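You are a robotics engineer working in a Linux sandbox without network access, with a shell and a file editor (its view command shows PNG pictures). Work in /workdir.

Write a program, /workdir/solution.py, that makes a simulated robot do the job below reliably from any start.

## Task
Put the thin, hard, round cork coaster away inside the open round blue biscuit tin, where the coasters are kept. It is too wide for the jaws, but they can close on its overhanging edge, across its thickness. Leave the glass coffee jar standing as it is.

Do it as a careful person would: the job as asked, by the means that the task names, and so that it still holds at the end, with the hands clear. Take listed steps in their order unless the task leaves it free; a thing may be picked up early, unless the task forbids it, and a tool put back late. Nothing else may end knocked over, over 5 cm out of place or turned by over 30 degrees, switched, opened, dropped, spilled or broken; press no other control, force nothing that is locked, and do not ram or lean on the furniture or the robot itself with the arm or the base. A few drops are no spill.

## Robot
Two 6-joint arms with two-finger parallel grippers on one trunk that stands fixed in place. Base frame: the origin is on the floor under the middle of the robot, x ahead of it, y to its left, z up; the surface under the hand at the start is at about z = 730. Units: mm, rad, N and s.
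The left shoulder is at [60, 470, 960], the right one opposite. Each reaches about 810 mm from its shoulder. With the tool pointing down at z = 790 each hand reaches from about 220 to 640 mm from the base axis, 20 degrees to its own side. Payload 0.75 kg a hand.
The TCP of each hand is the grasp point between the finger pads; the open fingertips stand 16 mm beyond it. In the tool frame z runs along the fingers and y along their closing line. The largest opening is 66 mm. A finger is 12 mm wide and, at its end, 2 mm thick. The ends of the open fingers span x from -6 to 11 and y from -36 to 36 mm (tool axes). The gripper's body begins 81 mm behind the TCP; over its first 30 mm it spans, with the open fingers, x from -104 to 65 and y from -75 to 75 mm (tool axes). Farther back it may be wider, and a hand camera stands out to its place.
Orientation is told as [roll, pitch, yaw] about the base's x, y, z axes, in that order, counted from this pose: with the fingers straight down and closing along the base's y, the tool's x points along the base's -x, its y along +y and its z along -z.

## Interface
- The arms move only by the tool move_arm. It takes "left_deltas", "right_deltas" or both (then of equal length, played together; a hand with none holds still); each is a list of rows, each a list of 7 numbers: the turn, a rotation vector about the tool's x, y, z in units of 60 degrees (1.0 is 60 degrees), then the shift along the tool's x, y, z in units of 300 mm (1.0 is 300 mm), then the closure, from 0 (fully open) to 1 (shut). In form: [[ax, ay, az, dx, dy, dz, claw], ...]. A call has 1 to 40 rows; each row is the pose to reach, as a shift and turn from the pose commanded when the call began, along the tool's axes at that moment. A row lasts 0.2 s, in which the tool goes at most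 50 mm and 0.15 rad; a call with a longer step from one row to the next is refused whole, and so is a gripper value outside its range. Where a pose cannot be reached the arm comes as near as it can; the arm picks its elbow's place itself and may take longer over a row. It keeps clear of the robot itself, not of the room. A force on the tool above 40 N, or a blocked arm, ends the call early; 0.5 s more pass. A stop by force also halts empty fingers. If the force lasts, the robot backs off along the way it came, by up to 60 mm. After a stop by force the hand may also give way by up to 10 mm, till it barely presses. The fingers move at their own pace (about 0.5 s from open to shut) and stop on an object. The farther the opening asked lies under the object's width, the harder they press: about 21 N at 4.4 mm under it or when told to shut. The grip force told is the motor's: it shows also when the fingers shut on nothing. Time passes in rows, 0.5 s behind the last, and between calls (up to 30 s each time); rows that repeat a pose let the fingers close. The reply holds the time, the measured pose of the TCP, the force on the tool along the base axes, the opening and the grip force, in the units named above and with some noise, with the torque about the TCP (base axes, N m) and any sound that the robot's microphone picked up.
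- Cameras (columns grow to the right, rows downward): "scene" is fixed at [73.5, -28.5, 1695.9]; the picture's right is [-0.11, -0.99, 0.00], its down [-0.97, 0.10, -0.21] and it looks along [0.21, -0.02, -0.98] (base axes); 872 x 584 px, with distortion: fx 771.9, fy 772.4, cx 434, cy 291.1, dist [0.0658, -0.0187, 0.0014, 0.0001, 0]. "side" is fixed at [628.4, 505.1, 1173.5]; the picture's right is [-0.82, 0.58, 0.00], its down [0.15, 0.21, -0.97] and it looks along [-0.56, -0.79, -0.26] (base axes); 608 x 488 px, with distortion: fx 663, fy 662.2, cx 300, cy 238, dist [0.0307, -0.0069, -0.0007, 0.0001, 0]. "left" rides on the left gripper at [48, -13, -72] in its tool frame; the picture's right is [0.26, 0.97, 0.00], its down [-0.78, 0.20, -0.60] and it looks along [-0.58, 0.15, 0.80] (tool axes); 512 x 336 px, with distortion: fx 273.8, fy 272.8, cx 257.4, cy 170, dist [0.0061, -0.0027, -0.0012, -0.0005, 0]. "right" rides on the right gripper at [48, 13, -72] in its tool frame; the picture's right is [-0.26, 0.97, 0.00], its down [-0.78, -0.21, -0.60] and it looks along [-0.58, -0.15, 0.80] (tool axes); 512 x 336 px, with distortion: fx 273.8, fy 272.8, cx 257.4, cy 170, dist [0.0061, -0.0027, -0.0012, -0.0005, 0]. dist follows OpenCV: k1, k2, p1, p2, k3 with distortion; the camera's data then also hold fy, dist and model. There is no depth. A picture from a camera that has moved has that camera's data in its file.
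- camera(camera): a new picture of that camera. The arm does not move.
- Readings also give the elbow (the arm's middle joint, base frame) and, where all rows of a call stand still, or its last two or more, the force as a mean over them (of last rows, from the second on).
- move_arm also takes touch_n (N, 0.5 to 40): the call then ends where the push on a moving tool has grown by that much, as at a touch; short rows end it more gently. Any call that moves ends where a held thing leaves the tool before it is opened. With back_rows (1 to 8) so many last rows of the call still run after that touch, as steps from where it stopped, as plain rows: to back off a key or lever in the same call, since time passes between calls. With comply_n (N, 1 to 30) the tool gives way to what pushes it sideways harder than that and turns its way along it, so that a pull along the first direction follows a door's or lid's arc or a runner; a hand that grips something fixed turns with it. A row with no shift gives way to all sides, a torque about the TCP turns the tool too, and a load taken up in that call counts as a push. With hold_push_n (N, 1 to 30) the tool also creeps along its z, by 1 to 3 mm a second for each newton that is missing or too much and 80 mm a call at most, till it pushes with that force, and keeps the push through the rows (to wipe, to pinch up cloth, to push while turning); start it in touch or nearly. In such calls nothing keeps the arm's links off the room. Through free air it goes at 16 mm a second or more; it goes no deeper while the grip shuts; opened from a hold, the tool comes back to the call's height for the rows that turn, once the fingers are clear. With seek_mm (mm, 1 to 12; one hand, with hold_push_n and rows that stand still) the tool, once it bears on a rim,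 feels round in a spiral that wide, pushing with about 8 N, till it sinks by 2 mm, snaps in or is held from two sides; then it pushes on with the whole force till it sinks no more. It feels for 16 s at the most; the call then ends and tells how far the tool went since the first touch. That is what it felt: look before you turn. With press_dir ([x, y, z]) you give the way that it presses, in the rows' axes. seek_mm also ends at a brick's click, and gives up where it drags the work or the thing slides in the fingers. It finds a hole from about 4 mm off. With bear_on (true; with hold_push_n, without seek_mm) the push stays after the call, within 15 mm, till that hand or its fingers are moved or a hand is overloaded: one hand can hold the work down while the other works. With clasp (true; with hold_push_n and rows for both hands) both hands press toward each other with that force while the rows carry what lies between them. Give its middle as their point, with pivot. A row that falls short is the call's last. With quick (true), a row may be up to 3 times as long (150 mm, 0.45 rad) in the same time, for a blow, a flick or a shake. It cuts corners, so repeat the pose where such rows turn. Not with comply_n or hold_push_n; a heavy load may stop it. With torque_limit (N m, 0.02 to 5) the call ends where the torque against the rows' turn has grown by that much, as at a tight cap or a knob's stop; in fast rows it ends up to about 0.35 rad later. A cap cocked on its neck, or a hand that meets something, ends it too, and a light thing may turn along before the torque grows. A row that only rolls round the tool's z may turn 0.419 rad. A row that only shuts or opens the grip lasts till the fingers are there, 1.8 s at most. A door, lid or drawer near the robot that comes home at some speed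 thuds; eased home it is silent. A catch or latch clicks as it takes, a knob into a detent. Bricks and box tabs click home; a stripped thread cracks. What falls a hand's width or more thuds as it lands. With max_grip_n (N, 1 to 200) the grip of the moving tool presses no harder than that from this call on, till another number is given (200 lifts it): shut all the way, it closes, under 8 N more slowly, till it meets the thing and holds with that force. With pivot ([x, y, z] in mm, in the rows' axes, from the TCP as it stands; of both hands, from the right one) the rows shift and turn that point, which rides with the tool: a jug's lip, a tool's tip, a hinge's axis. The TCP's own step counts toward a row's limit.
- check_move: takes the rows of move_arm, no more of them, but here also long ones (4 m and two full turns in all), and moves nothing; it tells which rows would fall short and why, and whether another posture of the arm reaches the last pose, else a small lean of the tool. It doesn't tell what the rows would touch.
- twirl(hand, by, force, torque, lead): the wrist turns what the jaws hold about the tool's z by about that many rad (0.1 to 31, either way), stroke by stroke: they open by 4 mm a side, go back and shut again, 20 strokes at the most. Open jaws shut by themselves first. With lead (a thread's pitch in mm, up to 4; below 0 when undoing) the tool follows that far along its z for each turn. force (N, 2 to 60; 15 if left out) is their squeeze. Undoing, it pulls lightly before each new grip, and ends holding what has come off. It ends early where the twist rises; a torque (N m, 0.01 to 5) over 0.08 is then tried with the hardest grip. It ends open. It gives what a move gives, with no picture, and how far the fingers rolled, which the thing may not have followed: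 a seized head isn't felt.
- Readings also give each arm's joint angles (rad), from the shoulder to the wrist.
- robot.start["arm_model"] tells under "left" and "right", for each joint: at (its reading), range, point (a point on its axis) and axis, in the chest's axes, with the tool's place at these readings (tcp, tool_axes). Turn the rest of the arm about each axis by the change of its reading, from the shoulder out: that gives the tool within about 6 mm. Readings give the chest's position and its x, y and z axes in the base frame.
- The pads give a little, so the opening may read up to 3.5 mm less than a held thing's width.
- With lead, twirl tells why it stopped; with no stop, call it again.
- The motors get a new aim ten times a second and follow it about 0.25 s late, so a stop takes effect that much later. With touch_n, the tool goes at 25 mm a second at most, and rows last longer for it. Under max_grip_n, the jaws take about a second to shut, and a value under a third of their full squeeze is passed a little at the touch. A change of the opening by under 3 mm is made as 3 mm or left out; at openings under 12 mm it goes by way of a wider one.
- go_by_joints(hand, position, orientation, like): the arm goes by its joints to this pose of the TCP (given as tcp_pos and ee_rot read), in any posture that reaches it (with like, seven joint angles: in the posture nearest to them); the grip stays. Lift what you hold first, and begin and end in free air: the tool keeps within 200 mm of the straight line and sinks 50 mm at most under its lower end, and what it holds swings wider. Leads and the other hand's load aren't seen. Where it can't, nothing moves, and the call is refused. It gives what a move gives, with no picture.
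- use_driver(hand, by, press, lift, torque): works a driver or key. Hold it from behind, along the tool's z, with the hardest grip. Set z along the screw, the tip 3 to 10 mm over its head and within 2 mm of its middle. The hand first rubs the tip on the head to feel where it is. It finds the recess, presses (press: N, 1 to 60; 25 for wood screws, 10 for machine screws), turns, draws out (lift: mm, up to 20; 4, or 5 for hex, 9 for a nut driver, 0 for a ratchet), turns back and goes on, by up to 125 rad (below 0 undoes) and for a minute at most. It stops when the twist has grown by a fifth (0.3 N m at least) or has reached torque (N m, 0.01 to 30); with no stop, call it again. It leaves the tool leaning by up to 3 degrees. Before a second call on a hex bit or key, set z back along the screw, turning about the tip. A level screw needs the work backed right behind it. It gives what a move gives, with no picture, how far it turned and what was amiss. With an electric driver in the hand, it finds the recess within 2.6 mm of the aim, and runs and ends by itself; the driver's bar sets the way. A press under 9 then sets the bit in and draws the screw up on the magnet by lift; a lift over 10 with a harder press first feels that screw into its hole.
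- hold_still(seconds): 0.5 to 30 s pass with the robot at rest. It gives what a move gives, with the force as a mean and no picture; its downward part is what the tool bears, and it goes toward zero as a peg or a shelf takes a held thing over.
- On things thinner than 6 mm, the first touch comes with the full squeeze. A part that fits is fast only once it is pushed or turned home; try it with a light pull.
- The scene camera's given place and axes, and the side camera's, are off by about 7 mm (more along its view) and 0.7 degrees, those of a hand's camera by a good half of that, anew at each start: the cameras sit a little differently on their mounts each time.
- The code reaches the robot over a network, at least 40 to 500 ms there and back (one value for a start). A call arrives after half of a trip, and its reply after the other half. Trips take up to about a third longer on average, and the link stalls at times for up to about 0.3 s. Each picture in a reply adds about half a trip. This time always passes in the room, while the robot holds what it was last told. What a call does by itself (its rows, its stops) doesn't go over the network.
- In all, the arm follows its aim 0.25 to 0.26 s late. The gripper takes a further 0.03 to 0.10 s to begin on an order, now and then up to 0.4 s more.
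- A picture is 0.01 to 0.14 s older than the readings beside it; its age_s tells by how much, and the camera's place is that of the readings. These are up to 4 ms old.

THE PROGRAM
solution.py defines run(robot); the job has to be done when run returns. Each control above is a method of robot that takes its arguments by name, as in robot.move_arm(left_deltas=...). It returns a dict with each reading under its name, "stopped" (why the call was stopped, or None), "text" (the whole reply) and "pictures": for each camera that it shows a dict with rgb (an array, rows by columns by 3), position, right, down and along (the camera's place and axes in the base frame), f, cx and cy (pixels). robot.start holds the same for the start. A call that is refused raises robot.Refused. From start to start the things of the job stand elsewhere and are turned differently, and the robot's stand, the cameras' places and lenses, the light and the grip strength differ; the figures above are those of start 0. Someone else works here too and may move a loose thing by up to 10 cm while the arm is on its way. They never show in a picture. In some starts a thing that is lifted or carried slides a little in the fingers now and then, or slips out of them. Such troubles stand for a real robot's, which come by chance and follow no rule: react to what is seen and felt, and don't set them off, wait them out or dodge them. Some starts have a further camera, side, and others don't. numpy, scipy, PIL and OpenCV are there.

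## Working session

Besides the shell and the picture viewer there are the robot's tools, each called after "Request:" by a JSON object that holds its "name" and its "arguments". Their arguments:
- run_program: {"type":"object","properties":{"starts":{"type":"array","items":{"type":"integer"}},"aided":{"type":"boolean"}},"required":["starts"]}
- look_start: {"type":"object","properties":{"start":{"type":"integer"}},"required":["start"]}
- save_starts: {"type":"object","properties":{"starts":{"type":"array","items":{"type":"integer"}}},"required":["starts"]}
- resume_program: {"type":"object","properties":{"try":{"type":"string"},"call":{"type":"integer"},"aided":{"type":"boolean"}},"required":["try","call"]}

Start 0 reads:
clock: 0.0
left_tcp_pos: [350.7, 47.3, 1004.9]
left_ee_rot: [0.012, 0.007, 0.0]
left_ft_force: [0.2, -1.0, 0.7]
left_moment: [0.0, 0.0, -0.02]
left_width: 65.9
left_grasp_force: 0.0
left_joint angles: [0.969, 0.597, 0.0, 0.874, 0.0, 1.686, 0.967]
left_elbow: [183.0, 291.1, 1175.1]
right_tcp_pos: [359.1, -213.8, 1064.9]
right_ee_rot: [-0.005, 0.008, 0.005]
right_ft_force: [0.2, 1.1, -0.2]
right_moment: [0.02, -0.01, 0.01]
right_width: 65.9
right_grasp_force: 0.1
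right_joint angles: [0.709, 0.124, 0.0, 1.398, 0.002, 1.63, 0.702]
right_elbow: [133.1, -407.0, 1249.9]
chest position: [0.1, -0.1, 960.0]
chest axes: [[1.0, 0.0, 0.0], [0.0, 1.0, 0.0], [0.0, 0.0, 1.0]]
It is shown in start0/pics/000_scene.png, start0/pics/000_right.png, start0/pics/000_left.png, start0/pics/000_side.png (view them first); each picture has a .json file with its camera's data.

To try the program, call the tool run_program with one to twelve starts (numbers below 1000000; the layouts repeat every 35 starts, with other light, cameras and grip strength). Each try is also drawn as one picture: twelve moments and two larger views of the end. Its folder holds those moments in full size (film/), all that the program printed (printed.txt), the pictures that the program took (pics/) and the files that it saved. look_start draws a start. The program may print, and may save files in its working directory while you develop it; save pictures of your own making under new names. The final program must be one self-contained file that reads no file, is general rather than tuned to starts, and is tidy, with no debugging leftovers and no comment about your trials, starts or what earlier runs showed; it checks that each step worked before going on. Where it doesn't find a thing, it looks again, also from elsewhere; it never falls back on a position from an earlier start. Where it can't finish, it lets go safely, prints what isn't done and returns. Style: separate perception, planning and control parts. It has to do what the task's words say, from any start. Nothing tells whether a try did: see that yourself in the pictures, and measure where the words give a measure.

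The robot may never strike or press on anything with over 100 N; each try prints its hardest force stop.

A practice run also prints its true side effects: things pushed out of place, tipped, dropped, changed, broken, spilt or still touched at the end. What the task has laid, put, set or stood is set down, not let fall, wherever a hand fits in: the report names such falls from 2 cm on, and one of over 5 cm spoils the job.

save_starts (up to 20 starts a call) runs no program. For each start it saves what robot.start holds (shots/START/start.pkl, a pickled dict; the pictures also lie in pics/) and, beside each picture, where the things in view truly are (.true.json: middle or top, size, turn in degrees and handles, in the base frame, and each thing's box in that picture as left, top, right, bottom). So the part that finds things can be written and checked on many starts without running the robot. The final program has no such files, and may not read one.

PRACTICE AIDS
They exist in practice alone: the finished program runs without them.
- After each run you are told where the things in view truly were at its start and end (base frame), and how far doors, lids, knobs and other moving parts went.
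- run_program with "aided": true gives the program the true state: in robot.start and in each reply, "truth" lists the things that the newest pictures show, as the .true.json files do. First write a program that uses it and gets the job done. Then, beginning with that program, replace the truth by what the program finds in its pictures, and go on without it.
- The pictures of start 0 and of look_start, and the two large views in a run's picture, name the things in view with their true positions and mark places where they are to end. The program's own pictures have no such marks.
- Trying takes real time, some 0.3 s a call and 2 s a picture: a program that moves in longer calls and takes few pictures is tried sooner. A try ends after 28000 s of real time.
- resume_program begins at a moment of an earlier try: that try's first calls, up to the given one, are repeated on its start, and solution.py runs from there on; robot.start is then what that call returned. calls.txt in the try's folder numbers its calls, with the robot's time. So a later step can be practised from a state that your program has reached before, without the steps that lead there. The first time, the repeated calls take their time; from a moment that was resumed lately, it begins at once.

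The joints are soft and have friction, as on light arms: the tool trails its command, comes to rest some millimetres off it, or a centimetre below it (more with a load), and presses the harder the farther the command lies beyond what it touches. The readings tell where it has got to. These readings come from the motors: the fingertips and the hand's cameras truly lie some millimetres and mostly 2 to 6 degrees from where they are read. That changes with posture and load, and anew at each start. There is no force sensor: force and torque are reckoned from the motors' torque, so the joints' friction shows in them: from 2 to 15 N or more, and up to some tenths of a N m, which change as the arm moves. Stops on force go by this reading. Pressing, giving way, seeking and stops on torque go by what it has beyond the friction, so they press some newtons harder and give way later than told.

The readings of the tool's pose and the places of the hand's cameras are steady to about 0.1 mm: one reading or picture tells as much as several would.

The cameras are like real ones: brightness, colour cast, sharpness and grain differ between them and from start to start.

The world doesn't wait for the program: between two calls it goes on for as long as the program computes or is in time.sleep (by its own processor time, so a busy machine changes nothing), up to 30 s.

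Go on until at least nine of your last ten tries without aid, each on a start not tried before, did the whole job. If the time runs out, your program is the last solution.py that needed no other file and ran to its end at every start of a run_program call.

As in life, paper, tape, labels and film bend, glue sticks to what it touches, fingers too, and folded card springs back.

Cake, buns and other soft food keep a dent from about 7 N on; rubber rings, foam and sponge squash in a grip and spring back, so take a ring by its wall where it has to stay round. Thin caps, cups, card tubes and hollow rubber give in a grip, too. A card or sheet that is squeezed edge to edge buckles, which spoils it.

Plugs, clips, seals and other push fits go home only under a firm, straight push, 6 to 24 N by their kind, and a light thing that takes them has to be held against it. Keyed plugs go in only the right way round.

```bash
cd /workdir; ls -laR . | head -50; for f in start0/pics/*.json; do echo $f; cat $f; echo; done; nproc; python3 -c "import cv2, scipy, numpy; print(cv2.__version__, scipy.__version__, numpy.__version__)"; python3 --version; pip list 2>/dev/null
```

```text
.:
total 16
drwxr-xr-x  4 agent agent 4096 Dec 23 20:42 .
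drwxr-xr-x 22 root  root  4096 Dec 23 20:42 ..
drwxr-xr-x  2 agent agent 4096 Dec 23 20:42 pics
drwxr-xr-x  3 agent agent 4096 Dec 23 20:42 start0

./pics:
total 8
drwxr-xr-x 2 agent agent 4096 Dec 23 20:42 .
drwxr-xr-x 4 agent agent 4096 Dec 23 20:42 ..

./start0:
total 12
drwxr-xr-x 3 agent agent 4096 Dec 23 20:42 .
drwxr-xr-x 4 agent agent 4096 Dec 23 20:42 ..
drwxr-xr-x 2 agent agent 4096 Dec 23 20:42 pics

./start0/pics:
total 1448
drwxr-xr-x 2 agent agent   4096 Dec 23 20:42 .
drwxr-xr-x 3 agent agent   4096 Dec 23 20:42 ..
-rw-r--r-- 1 agent agent    274 Jan  1  1970 000_left.json
-rw-r--r-- 1 agent agent 238579 Jan  1  1970 000_left.png
-rw-r--r-- 1 agent agent    277 Jan  1  1970 000_right.json
-rw-r--r-- 1 agent agent 223585 Jan  1  1970 000_right.png
-rw-r--r-- 1 agent agent    271 Jan  1  1970 000_scene.json
-rw-r--r-- 1 agent agent 567458 Jan  1  1970 000_scene.png
-rw-r--r-- 1 agent agent    273 Jan  1  1970 000_side.json
-rw-r--r-- 1 agent agent 419839 Jan  1  1970 000_side.png
start0/pics/000_left.json
{"position": [302.7, 33.3, 1078.2], "right": [-0.256, 0.9665, 0.0143], "down": [0.7802, 0.1979, 0.5933], "along": [0.5707, 0.1631, -0.8048], "f": 273.8, "cx": 257.4, "cy": 170.0, "fy": 272.8, "dist": [0.0061, -0.0027, -0.0012, -0.0005, 0], "model": "radial", "age_s": 0.024}
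start0/pics/000_right.json
{"position": [310.9, -200.3, 1137.4], "right": [0.2503, 0.9681, -0.0085], "down": [0.7823, -0.197, 0.591], "along": [0.5706, -0.1545, -0.8066], "f": 273.8, "cx": 257.4, "cy": 170.0, "fy": 272.8, "dist": [0.0061, -0.0027, -0.0012, -0.0005, 0], "model": "radial", "age_s": 0.038}
start0/pics/000_scene.json
{"position": [73.5, -28.5, 1695.9], "right": [-0.106, -0.9944, 0.0], "down": [-0.9715, 0.1035, -0.2132], "along": [0.212, -0.0226, -0.977], "f": 771.9, "cx": 434.0, "cy": 291.1, "fy": 772.4, "dist": [0.0658, -0.0187, 0.0014, 0.0001, 0], "model": "radial", "age_s": 0.025}
start0/pics/000_side.json
{"position": [628.4, 505.1, 1173.5], "right": [-0.8152, 0.5792, 0.0], "down": [0.1509, 0.2124, -0.9655], "along": [-0.5592, -0.787, -0.2606], "f": 663.0, "cx": 300.0, "cy": 238.0, "fy": 662.2, "dist": [0.0307, -0.0069, -0.0007, 0.0001, 0], "model": "radial", "age_s": 0.03}
2
4.12.0 1.16.1 2.3.5
Python 3.13.15
```

View /workdir/start0/pics/000_scene.png

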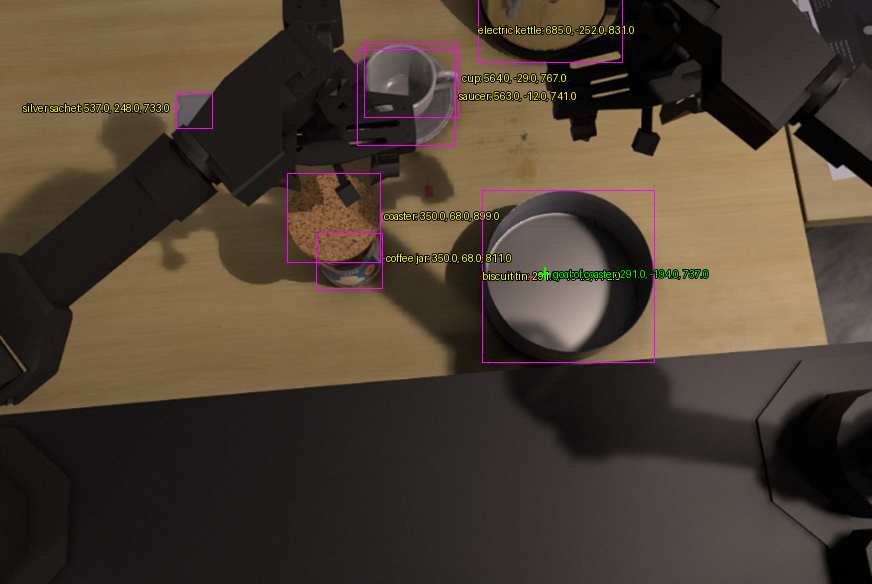

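View /workdir/start0/pics/000_right.png

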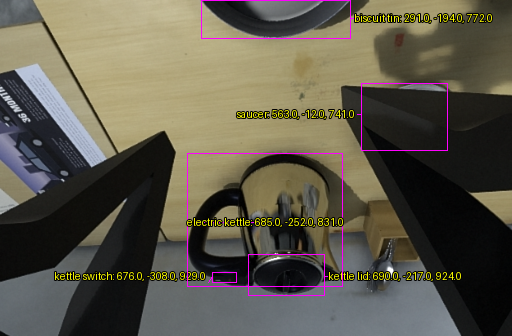

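View /workdir/start0/pics/000_left.png

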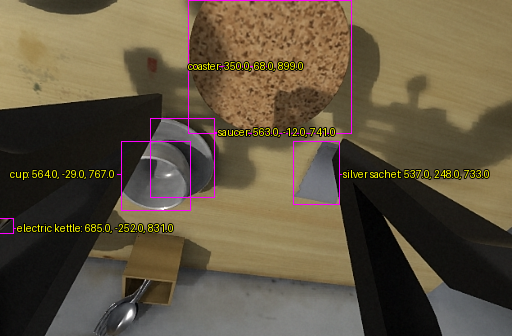

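View /workdir/start0/pics/000_side.png

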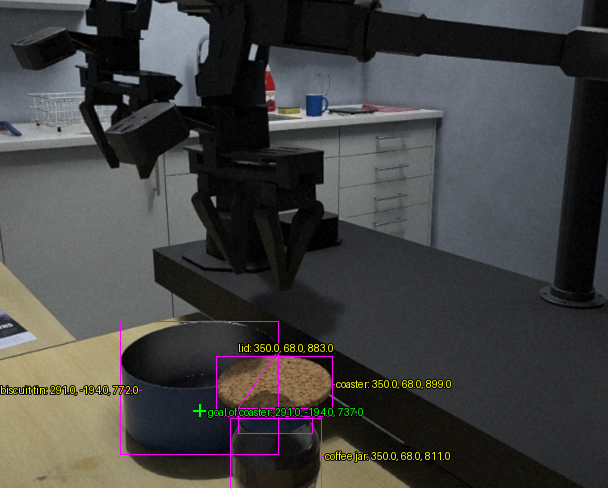

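Request:
{"name": "save_starts", "arguments": {"starts": [0,1,2,3,4,5,6,7,8,9,10,11,12,13,14,15,16,17,18,19]}}

```text
shots/0: start.pkl, pics/000_scene.true.json, pics/000_right.true.json, pics/000_left.true.json, pics/000_side.true.json
shots/1: start.pkl, pics/000_scene.true.json, pics/000_right.true.json, pics/000_left.true.json, pics/000_side.true.json
shots/2: start.pkl, pics/000_scene.true.json, pics/000_right.true.json, pics/000_left.true.json, pics/000_side.true.json
shots/3: start.pkl, pics/000_scene.true.json, pics/000_right.true.json, pics/000_left.true.json, pics/000_side.true.json
shots/4: start.pkl, pics/000_scene.true.json, pics/000_right.true.json, pics/000_left.true.json, pics/000_side.true.json
shots/5: start.pkl, pics/000_scene.true.json, pics/000_right.true.json, pics/000_left.true.json, pics/000_side.true.json
shots/6: start.pkl, pics/000_scene.true.json, pics/000_right.true.json, pics/000_left.true.json, pics/000_side.true.json
shots/7: start.pkl, pics/000_scene.true.json, pics/000_right.true.json, pics/000_left.true.json, pics/000_side.true.json
shots/8: start.pkl, pics/000_scene.true.json, pics/000_right.true.json, pics/000_left.true.json, pics/000_side.true.json
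shots/9: start.pkl, pics/000_scene.true.json, pics/000_right.true.json, pics/000_left.true.json, pics/000_side.true.json
shots/10: start.pkl, pics/000_scene.true.json, pics/000_right.true.json, pics/000_left.true.json, pics/000_side.true.json
shots/11: start.pkl, pics/000_scene.true.json, pics/000_right.true.json, pics/000_left.true.json, pics/000_side.true.json
shots/12: start.pkl, pics/000_scene.true.json, pics/000_right.true.json, pics/000_left.true.json, pics/000_side.true.json
shots/13: start.pkl, pics/000_scene.true.json, pics/000_right.true.json, pics/000_left.true.json, pics/000_side.true.json
shots/14: start.pkl, pics/000_scene.true.json, pics/000_right.true.json, pics/000_left.true.json, pics/000_side.true.json
shots/15: start.pkl, pics/000_scene.true.json, pics/000_right.true.json, pics/000_left.true.json, pics/000_side.true.json
shots/16: start.pkl, pics/000_scene.true.json, pics/000_right.true.json, pics/000_left.true.json, pics/000_side.true.json
shots/17: start.pkl, pics/000_scene.true.json, pics/000_right.true.json, pics/000_left.true.json, pics/000_side.true.json
shots/18: start.pkl, pics/000_scene.true.json, pics/000_right.true.json, pics/000_left.true.json, pics/000_side.true.json
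shots/19: start.pkl, pics/000_scene.true.json, pics/000_right.true.json, pics/000_left.true.json, pics/000_side.true.json
```

```bash
cd /workdir; ls shots/0 shots/0/pics; for f in shots/0/pics/*.true.json; do echo $f; cat $f; echo; done; python3 -c "
import pickle
d=pickle.load(open('shots/0/start.pkl','rb'))
for k,v in d.items():
    if k=='pictures':
        for c,p in v.items():
            print(c,{kk:(vv if kk!='rgb' else vv.shape) for kk,vv in p.items()})
    else: print(k,repr(v))
"
```

```text
shots/0:
pics
start.pkl

shots/0/pics:
000_left.json
000_left.png
000_left.true.json
000_right.json
000_right.png
000_right.true.json
000_scene.json
000_scene.png
000_scene.true.json
000_side.json
000_side.png
000_side.true.json
shots/0/pics/000_left.true.json
{"time_s": 0.0, "things": [{"name": "coaster", "centre": [350.0, 68.0, 899.0], "size": [100.0, 100.0, 6.0], "yaw": -90.0, "tilt": 0, "foot_top_z": [896.0, 902.0], "box": [188, 0, 351, 133]}, {"name": "biscuit tin", "centre": [291.0, -194.0, 772.0], "size": [196.0, 196.0, 85.0], "yaw": -85.0, "tilt": 0, "foot_top_z": [730.0, 815.0]}, {"name": "lid", "centre": [350.0, 68.0, 883.0], "size": [66.0, 65.0, 26.0], "yaw": -90.0, "tilt": 0, "foot_top_z": [870.0, 896.0]}, {"name": "coffee jar", "centre": [350.0, 68.0, 811.0], "size": [80.0, 80.0, 163.0], "yaw": -90.0, "tilt": 0, "foot_top_z": [730.0, 893.0]}, {"name": "cup", "centre": [564.0, -29.0, 767.0], "size": [122.0, 92.0, 64.0], "yaw": -86.0, "tilt": 0, "foot_top_z": [735.0, 800.0], "box": [121, 141, 190, 210]}, {"name": "saucer", "centre": [563.0, -12.0, 741.0], "size": [146.0, 146.0, 22.0], "yaw": -90.0, "tilt": 0, "foot_top_z": [730.0, 752.0], "box": [150, 118, 214, 197]}, {"name": "kettle switch", "centre": [676.0, -308.0, 929.0], "handles": [[675.0, -318.0, 933.0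]], "moves": "turns", "axis": [0.99, -0.15, 0.0], "pivot": [679.0, -291.0, 927.0], "now": -0.0, "shut_open": [0.0, 14.0]}, {"name": "kettle lid", "centre": [690.0, -217.0, 924.0], "handles": [[690.0, -218.0, 935.0]], "moves": "turns", "axis": [0.99, -0.15, 0.0], "pivot": [682.0, -270.0, 925.0], "now": -0.0, "shut_open": [0.0, 82.0]}, {"name": "silver sachet", "centre": [537.0, 248.0, 733.0], "corners": [[595.0, 207.0, 732.0], [596.0, 287.0, 732.0], [479.0, 289.0, 733.0], [478.0, 209.0, 732.0]], "top_z": 737.0, "box": [293, 141, 339, 204]}, {"name": "electric kettle", "centre": [685.0, -252.0, 831.0], "size": [247.0, 174.0, 203.0], "yaw": -99.0, "tilt": 0, "foot_top_z": [730.0, 933.0], "handles": [[669.0, -359.0, 845.0]], "box": [-5, 218, 13, 233]}]}
shots/0/pics/000_right.true.json
{"time_s": 0.0, "things": [{"name": "coaster", "centre": [350.0, 68.0, 899.0], "size": [100.0, 100.0, 6.0], "yaw": -90.0, "tilt": 0, "foot_top_z": [896.0, 902.0]}, {"name": "biscuit tin", "centre": [291.0, -194.0, 772.0], "size": [196.0, 196.0, 85.0], "yaw": -85.0, "tilt": 0, "foot_top_z": [730.0, 815.0], "box": [201, 0, 350, 38]}, {"name": "lid", "centre": [350.0, 68.0, 883.0], "size": [66.0, 65.0, 26.0], "yaw": -90.0, "tilt": 0, "foot_top_z": [870.0, 896.0]}, {"name": "coffee jar", "centre": [350.0, 68.0, 811.0], "size": [80.0, 80.0, 163.0], "yaw": -90.0, "tilt": 0, "foot_top_z": [730.0, 893.0]}, {"name": "cup", "centre": [564.0, -29.0, 767.0], "size": [122.0, 92.0, 64.0], "yaw": -86.0, "tilt": 0, "foot_top_z": [735.0, 800.0]}, {"name": "saucer", "centre": [563.0, -12.0, 741.0], "size": [146.0, 146.0, 22.0], "yaw": -90.0, "tilt": 0, "foot_top_z": [730.0, 752.0], "box": [361, 83, 447, 150]}, {"name": "kettle switch", "centre": [676.0, -308.0, 929.0], "handles": [[675.0, -318.0, 933.0]], "moves":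 "turns", "axis": [0.99, -0.15, 0.0], "pivot": [679.0, -291.0, 927.0], "now": -0.0, "shut_open": [0.0, 14.0], "box": [212, 272, 236, 282]}, {"name": "kettle lid", "centre": [690.0, -217.0, 924.0], "handles": [[690.0, -218.0, 935.0]], "moves": "turns", "axis": [0.99, -0.15, 0.0], "pivot": [682.0, -270.0, 925.0], "now": -0.0, "shut_open": [0.0, 82.0], "box": [248, 254, 324, 295]}, {"name": "silver sachet", "centre": [537.0, 248.0, 733.0], "corners": [[595.0, 207.0, 732.0], [596.0, 287.0, 732.0], [479.0, 289.0, 733.0], [478.0, 209.0, 732.0]], "top_z": 737.0}, {"name": "electric kettle", "centre": [685.0, -252.0, 831.0], "size": [247.0, 174.0, 203.0], "yaw": -99.0, "tilt": 0, "foot_top_z": [730.0, 933.0], "handles": [[669.0, -359.0, 845.0]], "box": [187, 153, 342, 286]}]}
shots/0/pics/000_scene.true.json
{"time_s": 0.0, "things": [{"name": "coaster", "centre": [350.0, 68.0, 899.0], "size": [100.0, 100.0, 6.0], "yaw": -90.0, "tilt": 0, "foot_top_z": [896.0, 902.0], "box": [287, 173, 380, 262]}, {"name": "biscuit tin", "centre": [291.0, -194.0, 772.0], "size": [196.0, 196.0, 85.0], "yaw": -85.0, "tilt": 0, "foot_top_z": [730.0, 815.0], "box": [482, 190, 654, 362]}, {"name": "lid", "centre": [350.0, 68.0, 883.0], "size": [66.0, 65.0, 26.0], "yaw": -90.0, "tilt": 0, "foot_top_z": [870.0, 896.0]}, {"name": "coffee jar", "centre": [350.0, 68.0, 811.0], "size": [80.0, 80.0, 163.0], "yaw": -90.0, "tilt": 0, "foot_top_z": [730.0, 893.0], "box": [316, 233, 382, 288]}, {"name": "cup", "centre": [564.0, -29.0, 767.0], "size": [122.0, 92.0, 64.0], "yaw": -86.0, "tilt": 0, "foot_top_z": [735.0, 800.0], "box": [364, 43, 458, 117]}, {"name": "saucer", "centre": [563.0, -12.0, 741.0], "size": [146.0, 146.0, 22.0], "yaw": -90.0, "tilt": 0, "foot_top_z": [730.0, 752.0], "box": [357, 49, 455, 145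]}, {"name": "kettle switch", "centre": [676.0, -308.0, 929.0], "handles": [[675.0, -318.0, 933.0]], "moves": "turns", "axis": [0.99, -0.15, 0.0], "pivot": [679.0, -291.0, 927.0], "now": -0.0, "shut_open": [0.0, 14.0]}, {"name": "kettle lid", "centre": [690.0, -217.0, 924.0], "handles": [[690.0, -218.0, 935.0]], "moves": "turns", "axis": [0.99, -0.15, 0.0], "pivot": [682.0, -270.0, 925.0], "now": -0.0, "shut_open": [0.0, 82.0]}, {"name": "silver sachet", "centre": [537.0, 248.0, 733.0], "corners": [[595.0, 207.0, 732.0], [596.0, 287.0, 732.0], [479.0, 289.0, 733.0], [478.0, 209.0, 732.0]], "top_z": 737.0, "box": [176, 93, 212, 128]}, {"name": "electric kettle", "centre": [685.0, -252.0, 831.0], "size": [247.0, 174.0, 203.0], "yaw": -99.0, "tilt": 0, "foot_top_z": [730.0, 933.0], "handles": [[669.0, -359.0, 845.0]], "box": [478, -4, 622, 62]}]}
shots/0/pics/000_side.true.json
{"time_s": 0.0, "things": [{"name": "coaster", "centre": [350.0, 68.0, 899.0], "size": [100.0, 100.0, 6.0], "yaw": -90.0, "tilt": 0, "foot_top_z": [896.0, 902.0], "box": [216, 356, 332, 416]}, {"name": "biscuit tin", "centre": [291.0, -194.0, 772.0], "size": [196.0, 196.0, 85.0], "yaw": -85.0, "tilt": 0, "foot_top_z": [730.0, 815.0], "box": [120, 321, 278, 454]}, {"name": "lid", "centre": [350.0, 68.0, 883.0], "size": [66.0, 65.0, 26.0], "yaw": -90.0, "tilt": 0, "foot_top_z": [870.0, 896.0], "box": [238, 408, 312, 433]}, {"name": "coffee jar", "centre": [350.0, 68.0, 811.0], "size": [80.0, 80.0, 163.0], "yaw": -90.0, "tilt": 0, "foot_top_z": [730.0, 893.0], "box": [230, 418, 321, 490]}, {"name": "cup", "centre": [564.0, -29.0, 767.0], "size": [122.0, 92.0, 64.0], "yaw": -86.0, "tilt": 0, "foot_top_z": [735.0, 800.0]}, {"name": "saucer", "centre": [563.0, -12.0, 741.0], "size": [146.0, 146.0, 22.0], "yaw":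 -90.0, "tilt": 0, "foot_top_z": [730.0, 752.0]}, {"name": "kettle switch", "centre": [676.0, -308.0, 929.0], "handles": [[675.0, -318.0, 933.0]], "moves": "turns", "axis": [0.99, -0.15, 0.0], "pivot": [679.0, -291.0, 927.0], "now": -0.0, "shut_open": [0.0, 14.0]}, {"name": "kettle lid", "centre": [690.0, -217.0, 924.0], "handles": [[690.0, -218.0, 935.0]], "moves": "turns", "axis": [0.99, -0.15, 0.0], "pivot": [682.0, -270.0, 925.0], "now": -0.0, "shut_open": [0.0, 82.0]}, {"name": "silver sachet", "centre": [537.0, 248.0, 733.0], "corners": [[595.0, 207.0, 732.0], [596.0, 287.0, 732.0], [479.0, 289.0, 733.0], [478.0, 209.0, 732.0]], "top_z": 737.0}, {"name": "electric kettle", "centre": [685.0, -252.0, 831.0], "size": [247.0, 174.0, 203.0], "yaw": -99.0, "tilt": 0, "foot_top_z": [730.0, 933.0], "handles": [[669.0, -359.0, 845.0]]}]}
stopped None
text 'clock: 0.0\nleft_tcp_pos: [350.7, 47.3, 1004.9]\nleft_ee_rot: [0.012, 0.007, 0.0]\nleft_ft_force: [0.2, -1.0, 0.7]\nleft_moment: [0.0, 0.0, -0.02]\nleft_width: 65.9\nleft_grasp_force: 0.0\nleft_joint angles: [0.969, 0.597, 0.0, 0.874, 0.0, 1.686, 0.967]\nleft_elbow: [183.0, 291.1, 1175.1]\nright_tcp_pos: [359.1, -213.8, 1064.9]\nright_ee_rot: [-0.005, 0.008, 0.005]\nright_ft_force: [0.2, 1.1, -0.2]\nright_moment: [0.02, -0.01, 0.01]\nright_width: 65.9\nright_grasp_force: 0.1\nright_joint angles: [0.709, 0.124, 0.0, 1.398, 0.002, 1.63, 0.702]\nright_elbow: [133.1, -407.0, 1249.9]\nchest position: [0.1, -0.1, 960.0]\nchest axes: [[1.0, 0.0, 0.0], [0.0, 1.0, 0.0], [0.0, 0.0, 1.0]]'
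clock 0.0
left_tcp_pos [350.7, 47.3, 1004.9]
left_ee_rot [0.012, 0.007, 0.0]
left_ft_force [0.2, -1.0, 0.7]
left_moment [0.0, 0.0, -0.02]
left_width 65.9
left_grasp_force 0.0
left_joint angles [0.969, 0.597, 0.0, 0.874, 0.0, 1.686, 0.967]
left_elbow [183.0, 291.1, 1175.1]
right_tcp_pos [359.1, -213.8, 1064.9]
right_ee_rot [-0.005, 0.008, 0.005]
right_ft_force [0.2, 1.1, -0.2]
right_moment [0.02, -0.01, 0.01]
right_width 65.9
right_grasp_force 0.1
right_joint angles [0.709, 0.124, 0.0, 1.398, 0.002, 1.63, 0.702]
right_elbow [133.1, -407.0, 1249.9]
chest position [0.1, -0.1, 960.0]
chest axes [[1.0, 0.0, 0.0], [0.0, 1.0, 0.0], [0.0, 0.0, 1.0]]
scene {'position': array([  73.5,  -28.5, 1695.9]), 'right': array([-0.106 , -0.9944,  0.    ]), 'down': array([-0.9715,  0.1035, -0.2132]), 'along': array([ 0.212 , -0.0226, -0.977 ]), 'f': 771.9, 'cx': 434.0, 'cy': 291.1, 'fy': 772.4, 'dist': array([ 0.0658, -0.0187,  0.0014,  0.0001,  0.    ]), 'model': 'radial', 'age_s': 0.025, 'rgb': (584, 872, 3)}
right {'position': array([ 310.9, -200.3, 1137.4]), 'right': array([ 0.2503,  0.9681, -0.0085]), 'down': array([ 0.7823, -0.197 ,  0.591 ]), 'along': array([ 0.5706, -0.1545, -0.8066]), 'f': 273.8, 'cx': 257.4, 'cy': 170.0, 'fy': 272.8, 'dist': array([ 0.0061, -0.0027, -0.0012, -0.0005,  0.    ]), 'model': 'radial', 'age_s': 0.038, 'rgb': (336, 512, 3)}
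left {'position': array([ 302.7,   33.3, 1078.2]), 'right': array([-0.256 ,  0.9665,  0.0143]), 'down': array([0.7802, 0.1979, 0.5933]), 'along': array([ 0.5707,  0.1631, -0.8048]), 'f': 273.8, 'cx': 257.4, 'cy': 170.0, 'fy': 272.8, 'dist': array([ 0.0061, -0.0027, -0.0012, -0.0005,  0.    ]), 'model': 'radial', 'age_s': 0.024, 'rgb': (336, 512, 3)}
side {'position': array([ 628.4,  505.1, 1173.5]), 'right': array([-0.8152,  0.5792,  0.    ]), 'down': array([ 0.1509,  0.2124, -0.9655]), 'along': array([-0.5592, -0.787 , -0.2606]), 'f': 663.0, 'cx': 300.0, 'cy': 238.0, 'fy': 662.2, 'dist': array([ 0.0307, -0.0069, -0.0007,  0.0001,  0.    ]), 'model': 'radial', 'age_s': 0.03, 'rgb': (488, 608, 3)}
arm_model {'left': {'at': [0.96848, 0.5962, 0.0, 0.87493, -0.00035, 1.68599, 0.96709], 'range': [[-3.05433, 3.05433], [-1.81514, 1.22173], [0.0, 0.0], [0.03491, 3.10669], [-3.05433, 3.05433], [-1.8326, 2.19911], [-3.05433, 3.05433]], 'point': [[60.0, 470.0, -48.0], [60.0, 470.0, 0.0], [60.0, 470.0, 0.0], [183.4, 290.6, 214.8], [296.1, 126.6, 234.7], [352.5, 44.6, 244.6], [351.6, 45.9, 139.9]], 'axis': [[0.0, 0.0, -1.0], [0.8241, 0.5665, 0.0], [0.0, 0.0, 0.0], [0.8241, 0.5665, 0.0], [-0.5637, 0.82, -0.0995], [0.824, 0.5665, 0.0004], [0.0085, -0.013, 0.9999]], 'slides': [False, False, False, False, False, False, False], 'tcp': [350.8, 47.2, 44.9], 'tool_axes': [[-1.0, 0.0006, 0.0077], [0.0007, 0.9999, 0.013], [-0.0077, 0.013, -0.9999]]}, 'right': {'at': [0.70808, 0.12462, 0.0, 1.39853, 0.00175, 1.62979, 0.70232], 'range': [[-3.05433, 3.05433], [-1.81514, 1.22173], [0.0, 0.0], [0.03491, 3.10669], [-3.05433, 3.05433], [-1.8326, 2.19911], [-3.05433, 3.05433]], 'point': [[60.0, -470.0, -48.1], [60.0, -470.0, 0.0], [60.0, -470.0, 0.0], [133.2, -407.3, 290.3], [285.0, -277.4, 299.8], [360.8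, -212.5, 304.6], [359.8, -213.1, 199.8]], 'axis': [[0.0, 0.0, 1.0], [-0.6503, 0.7597, 0.0], [0.0, 0.0, 0.0], [-0.6503, 0.7597, 0.0], [0.7588, 0.6496, 0.0476], [-0.6504, 0.7596, 0.0017], [-0.0098, -0.0061, -0.9999]], 'slides': [False, False, False, False, False, False, False], 'tcp': [359.0, -213.7, 104.8], 'tool_axes': [[-0.9999, -0.005, 0.009], [-0.005, 1.0, -0.0061], [-0.009, -0.0061, -0.9999]]}}
```

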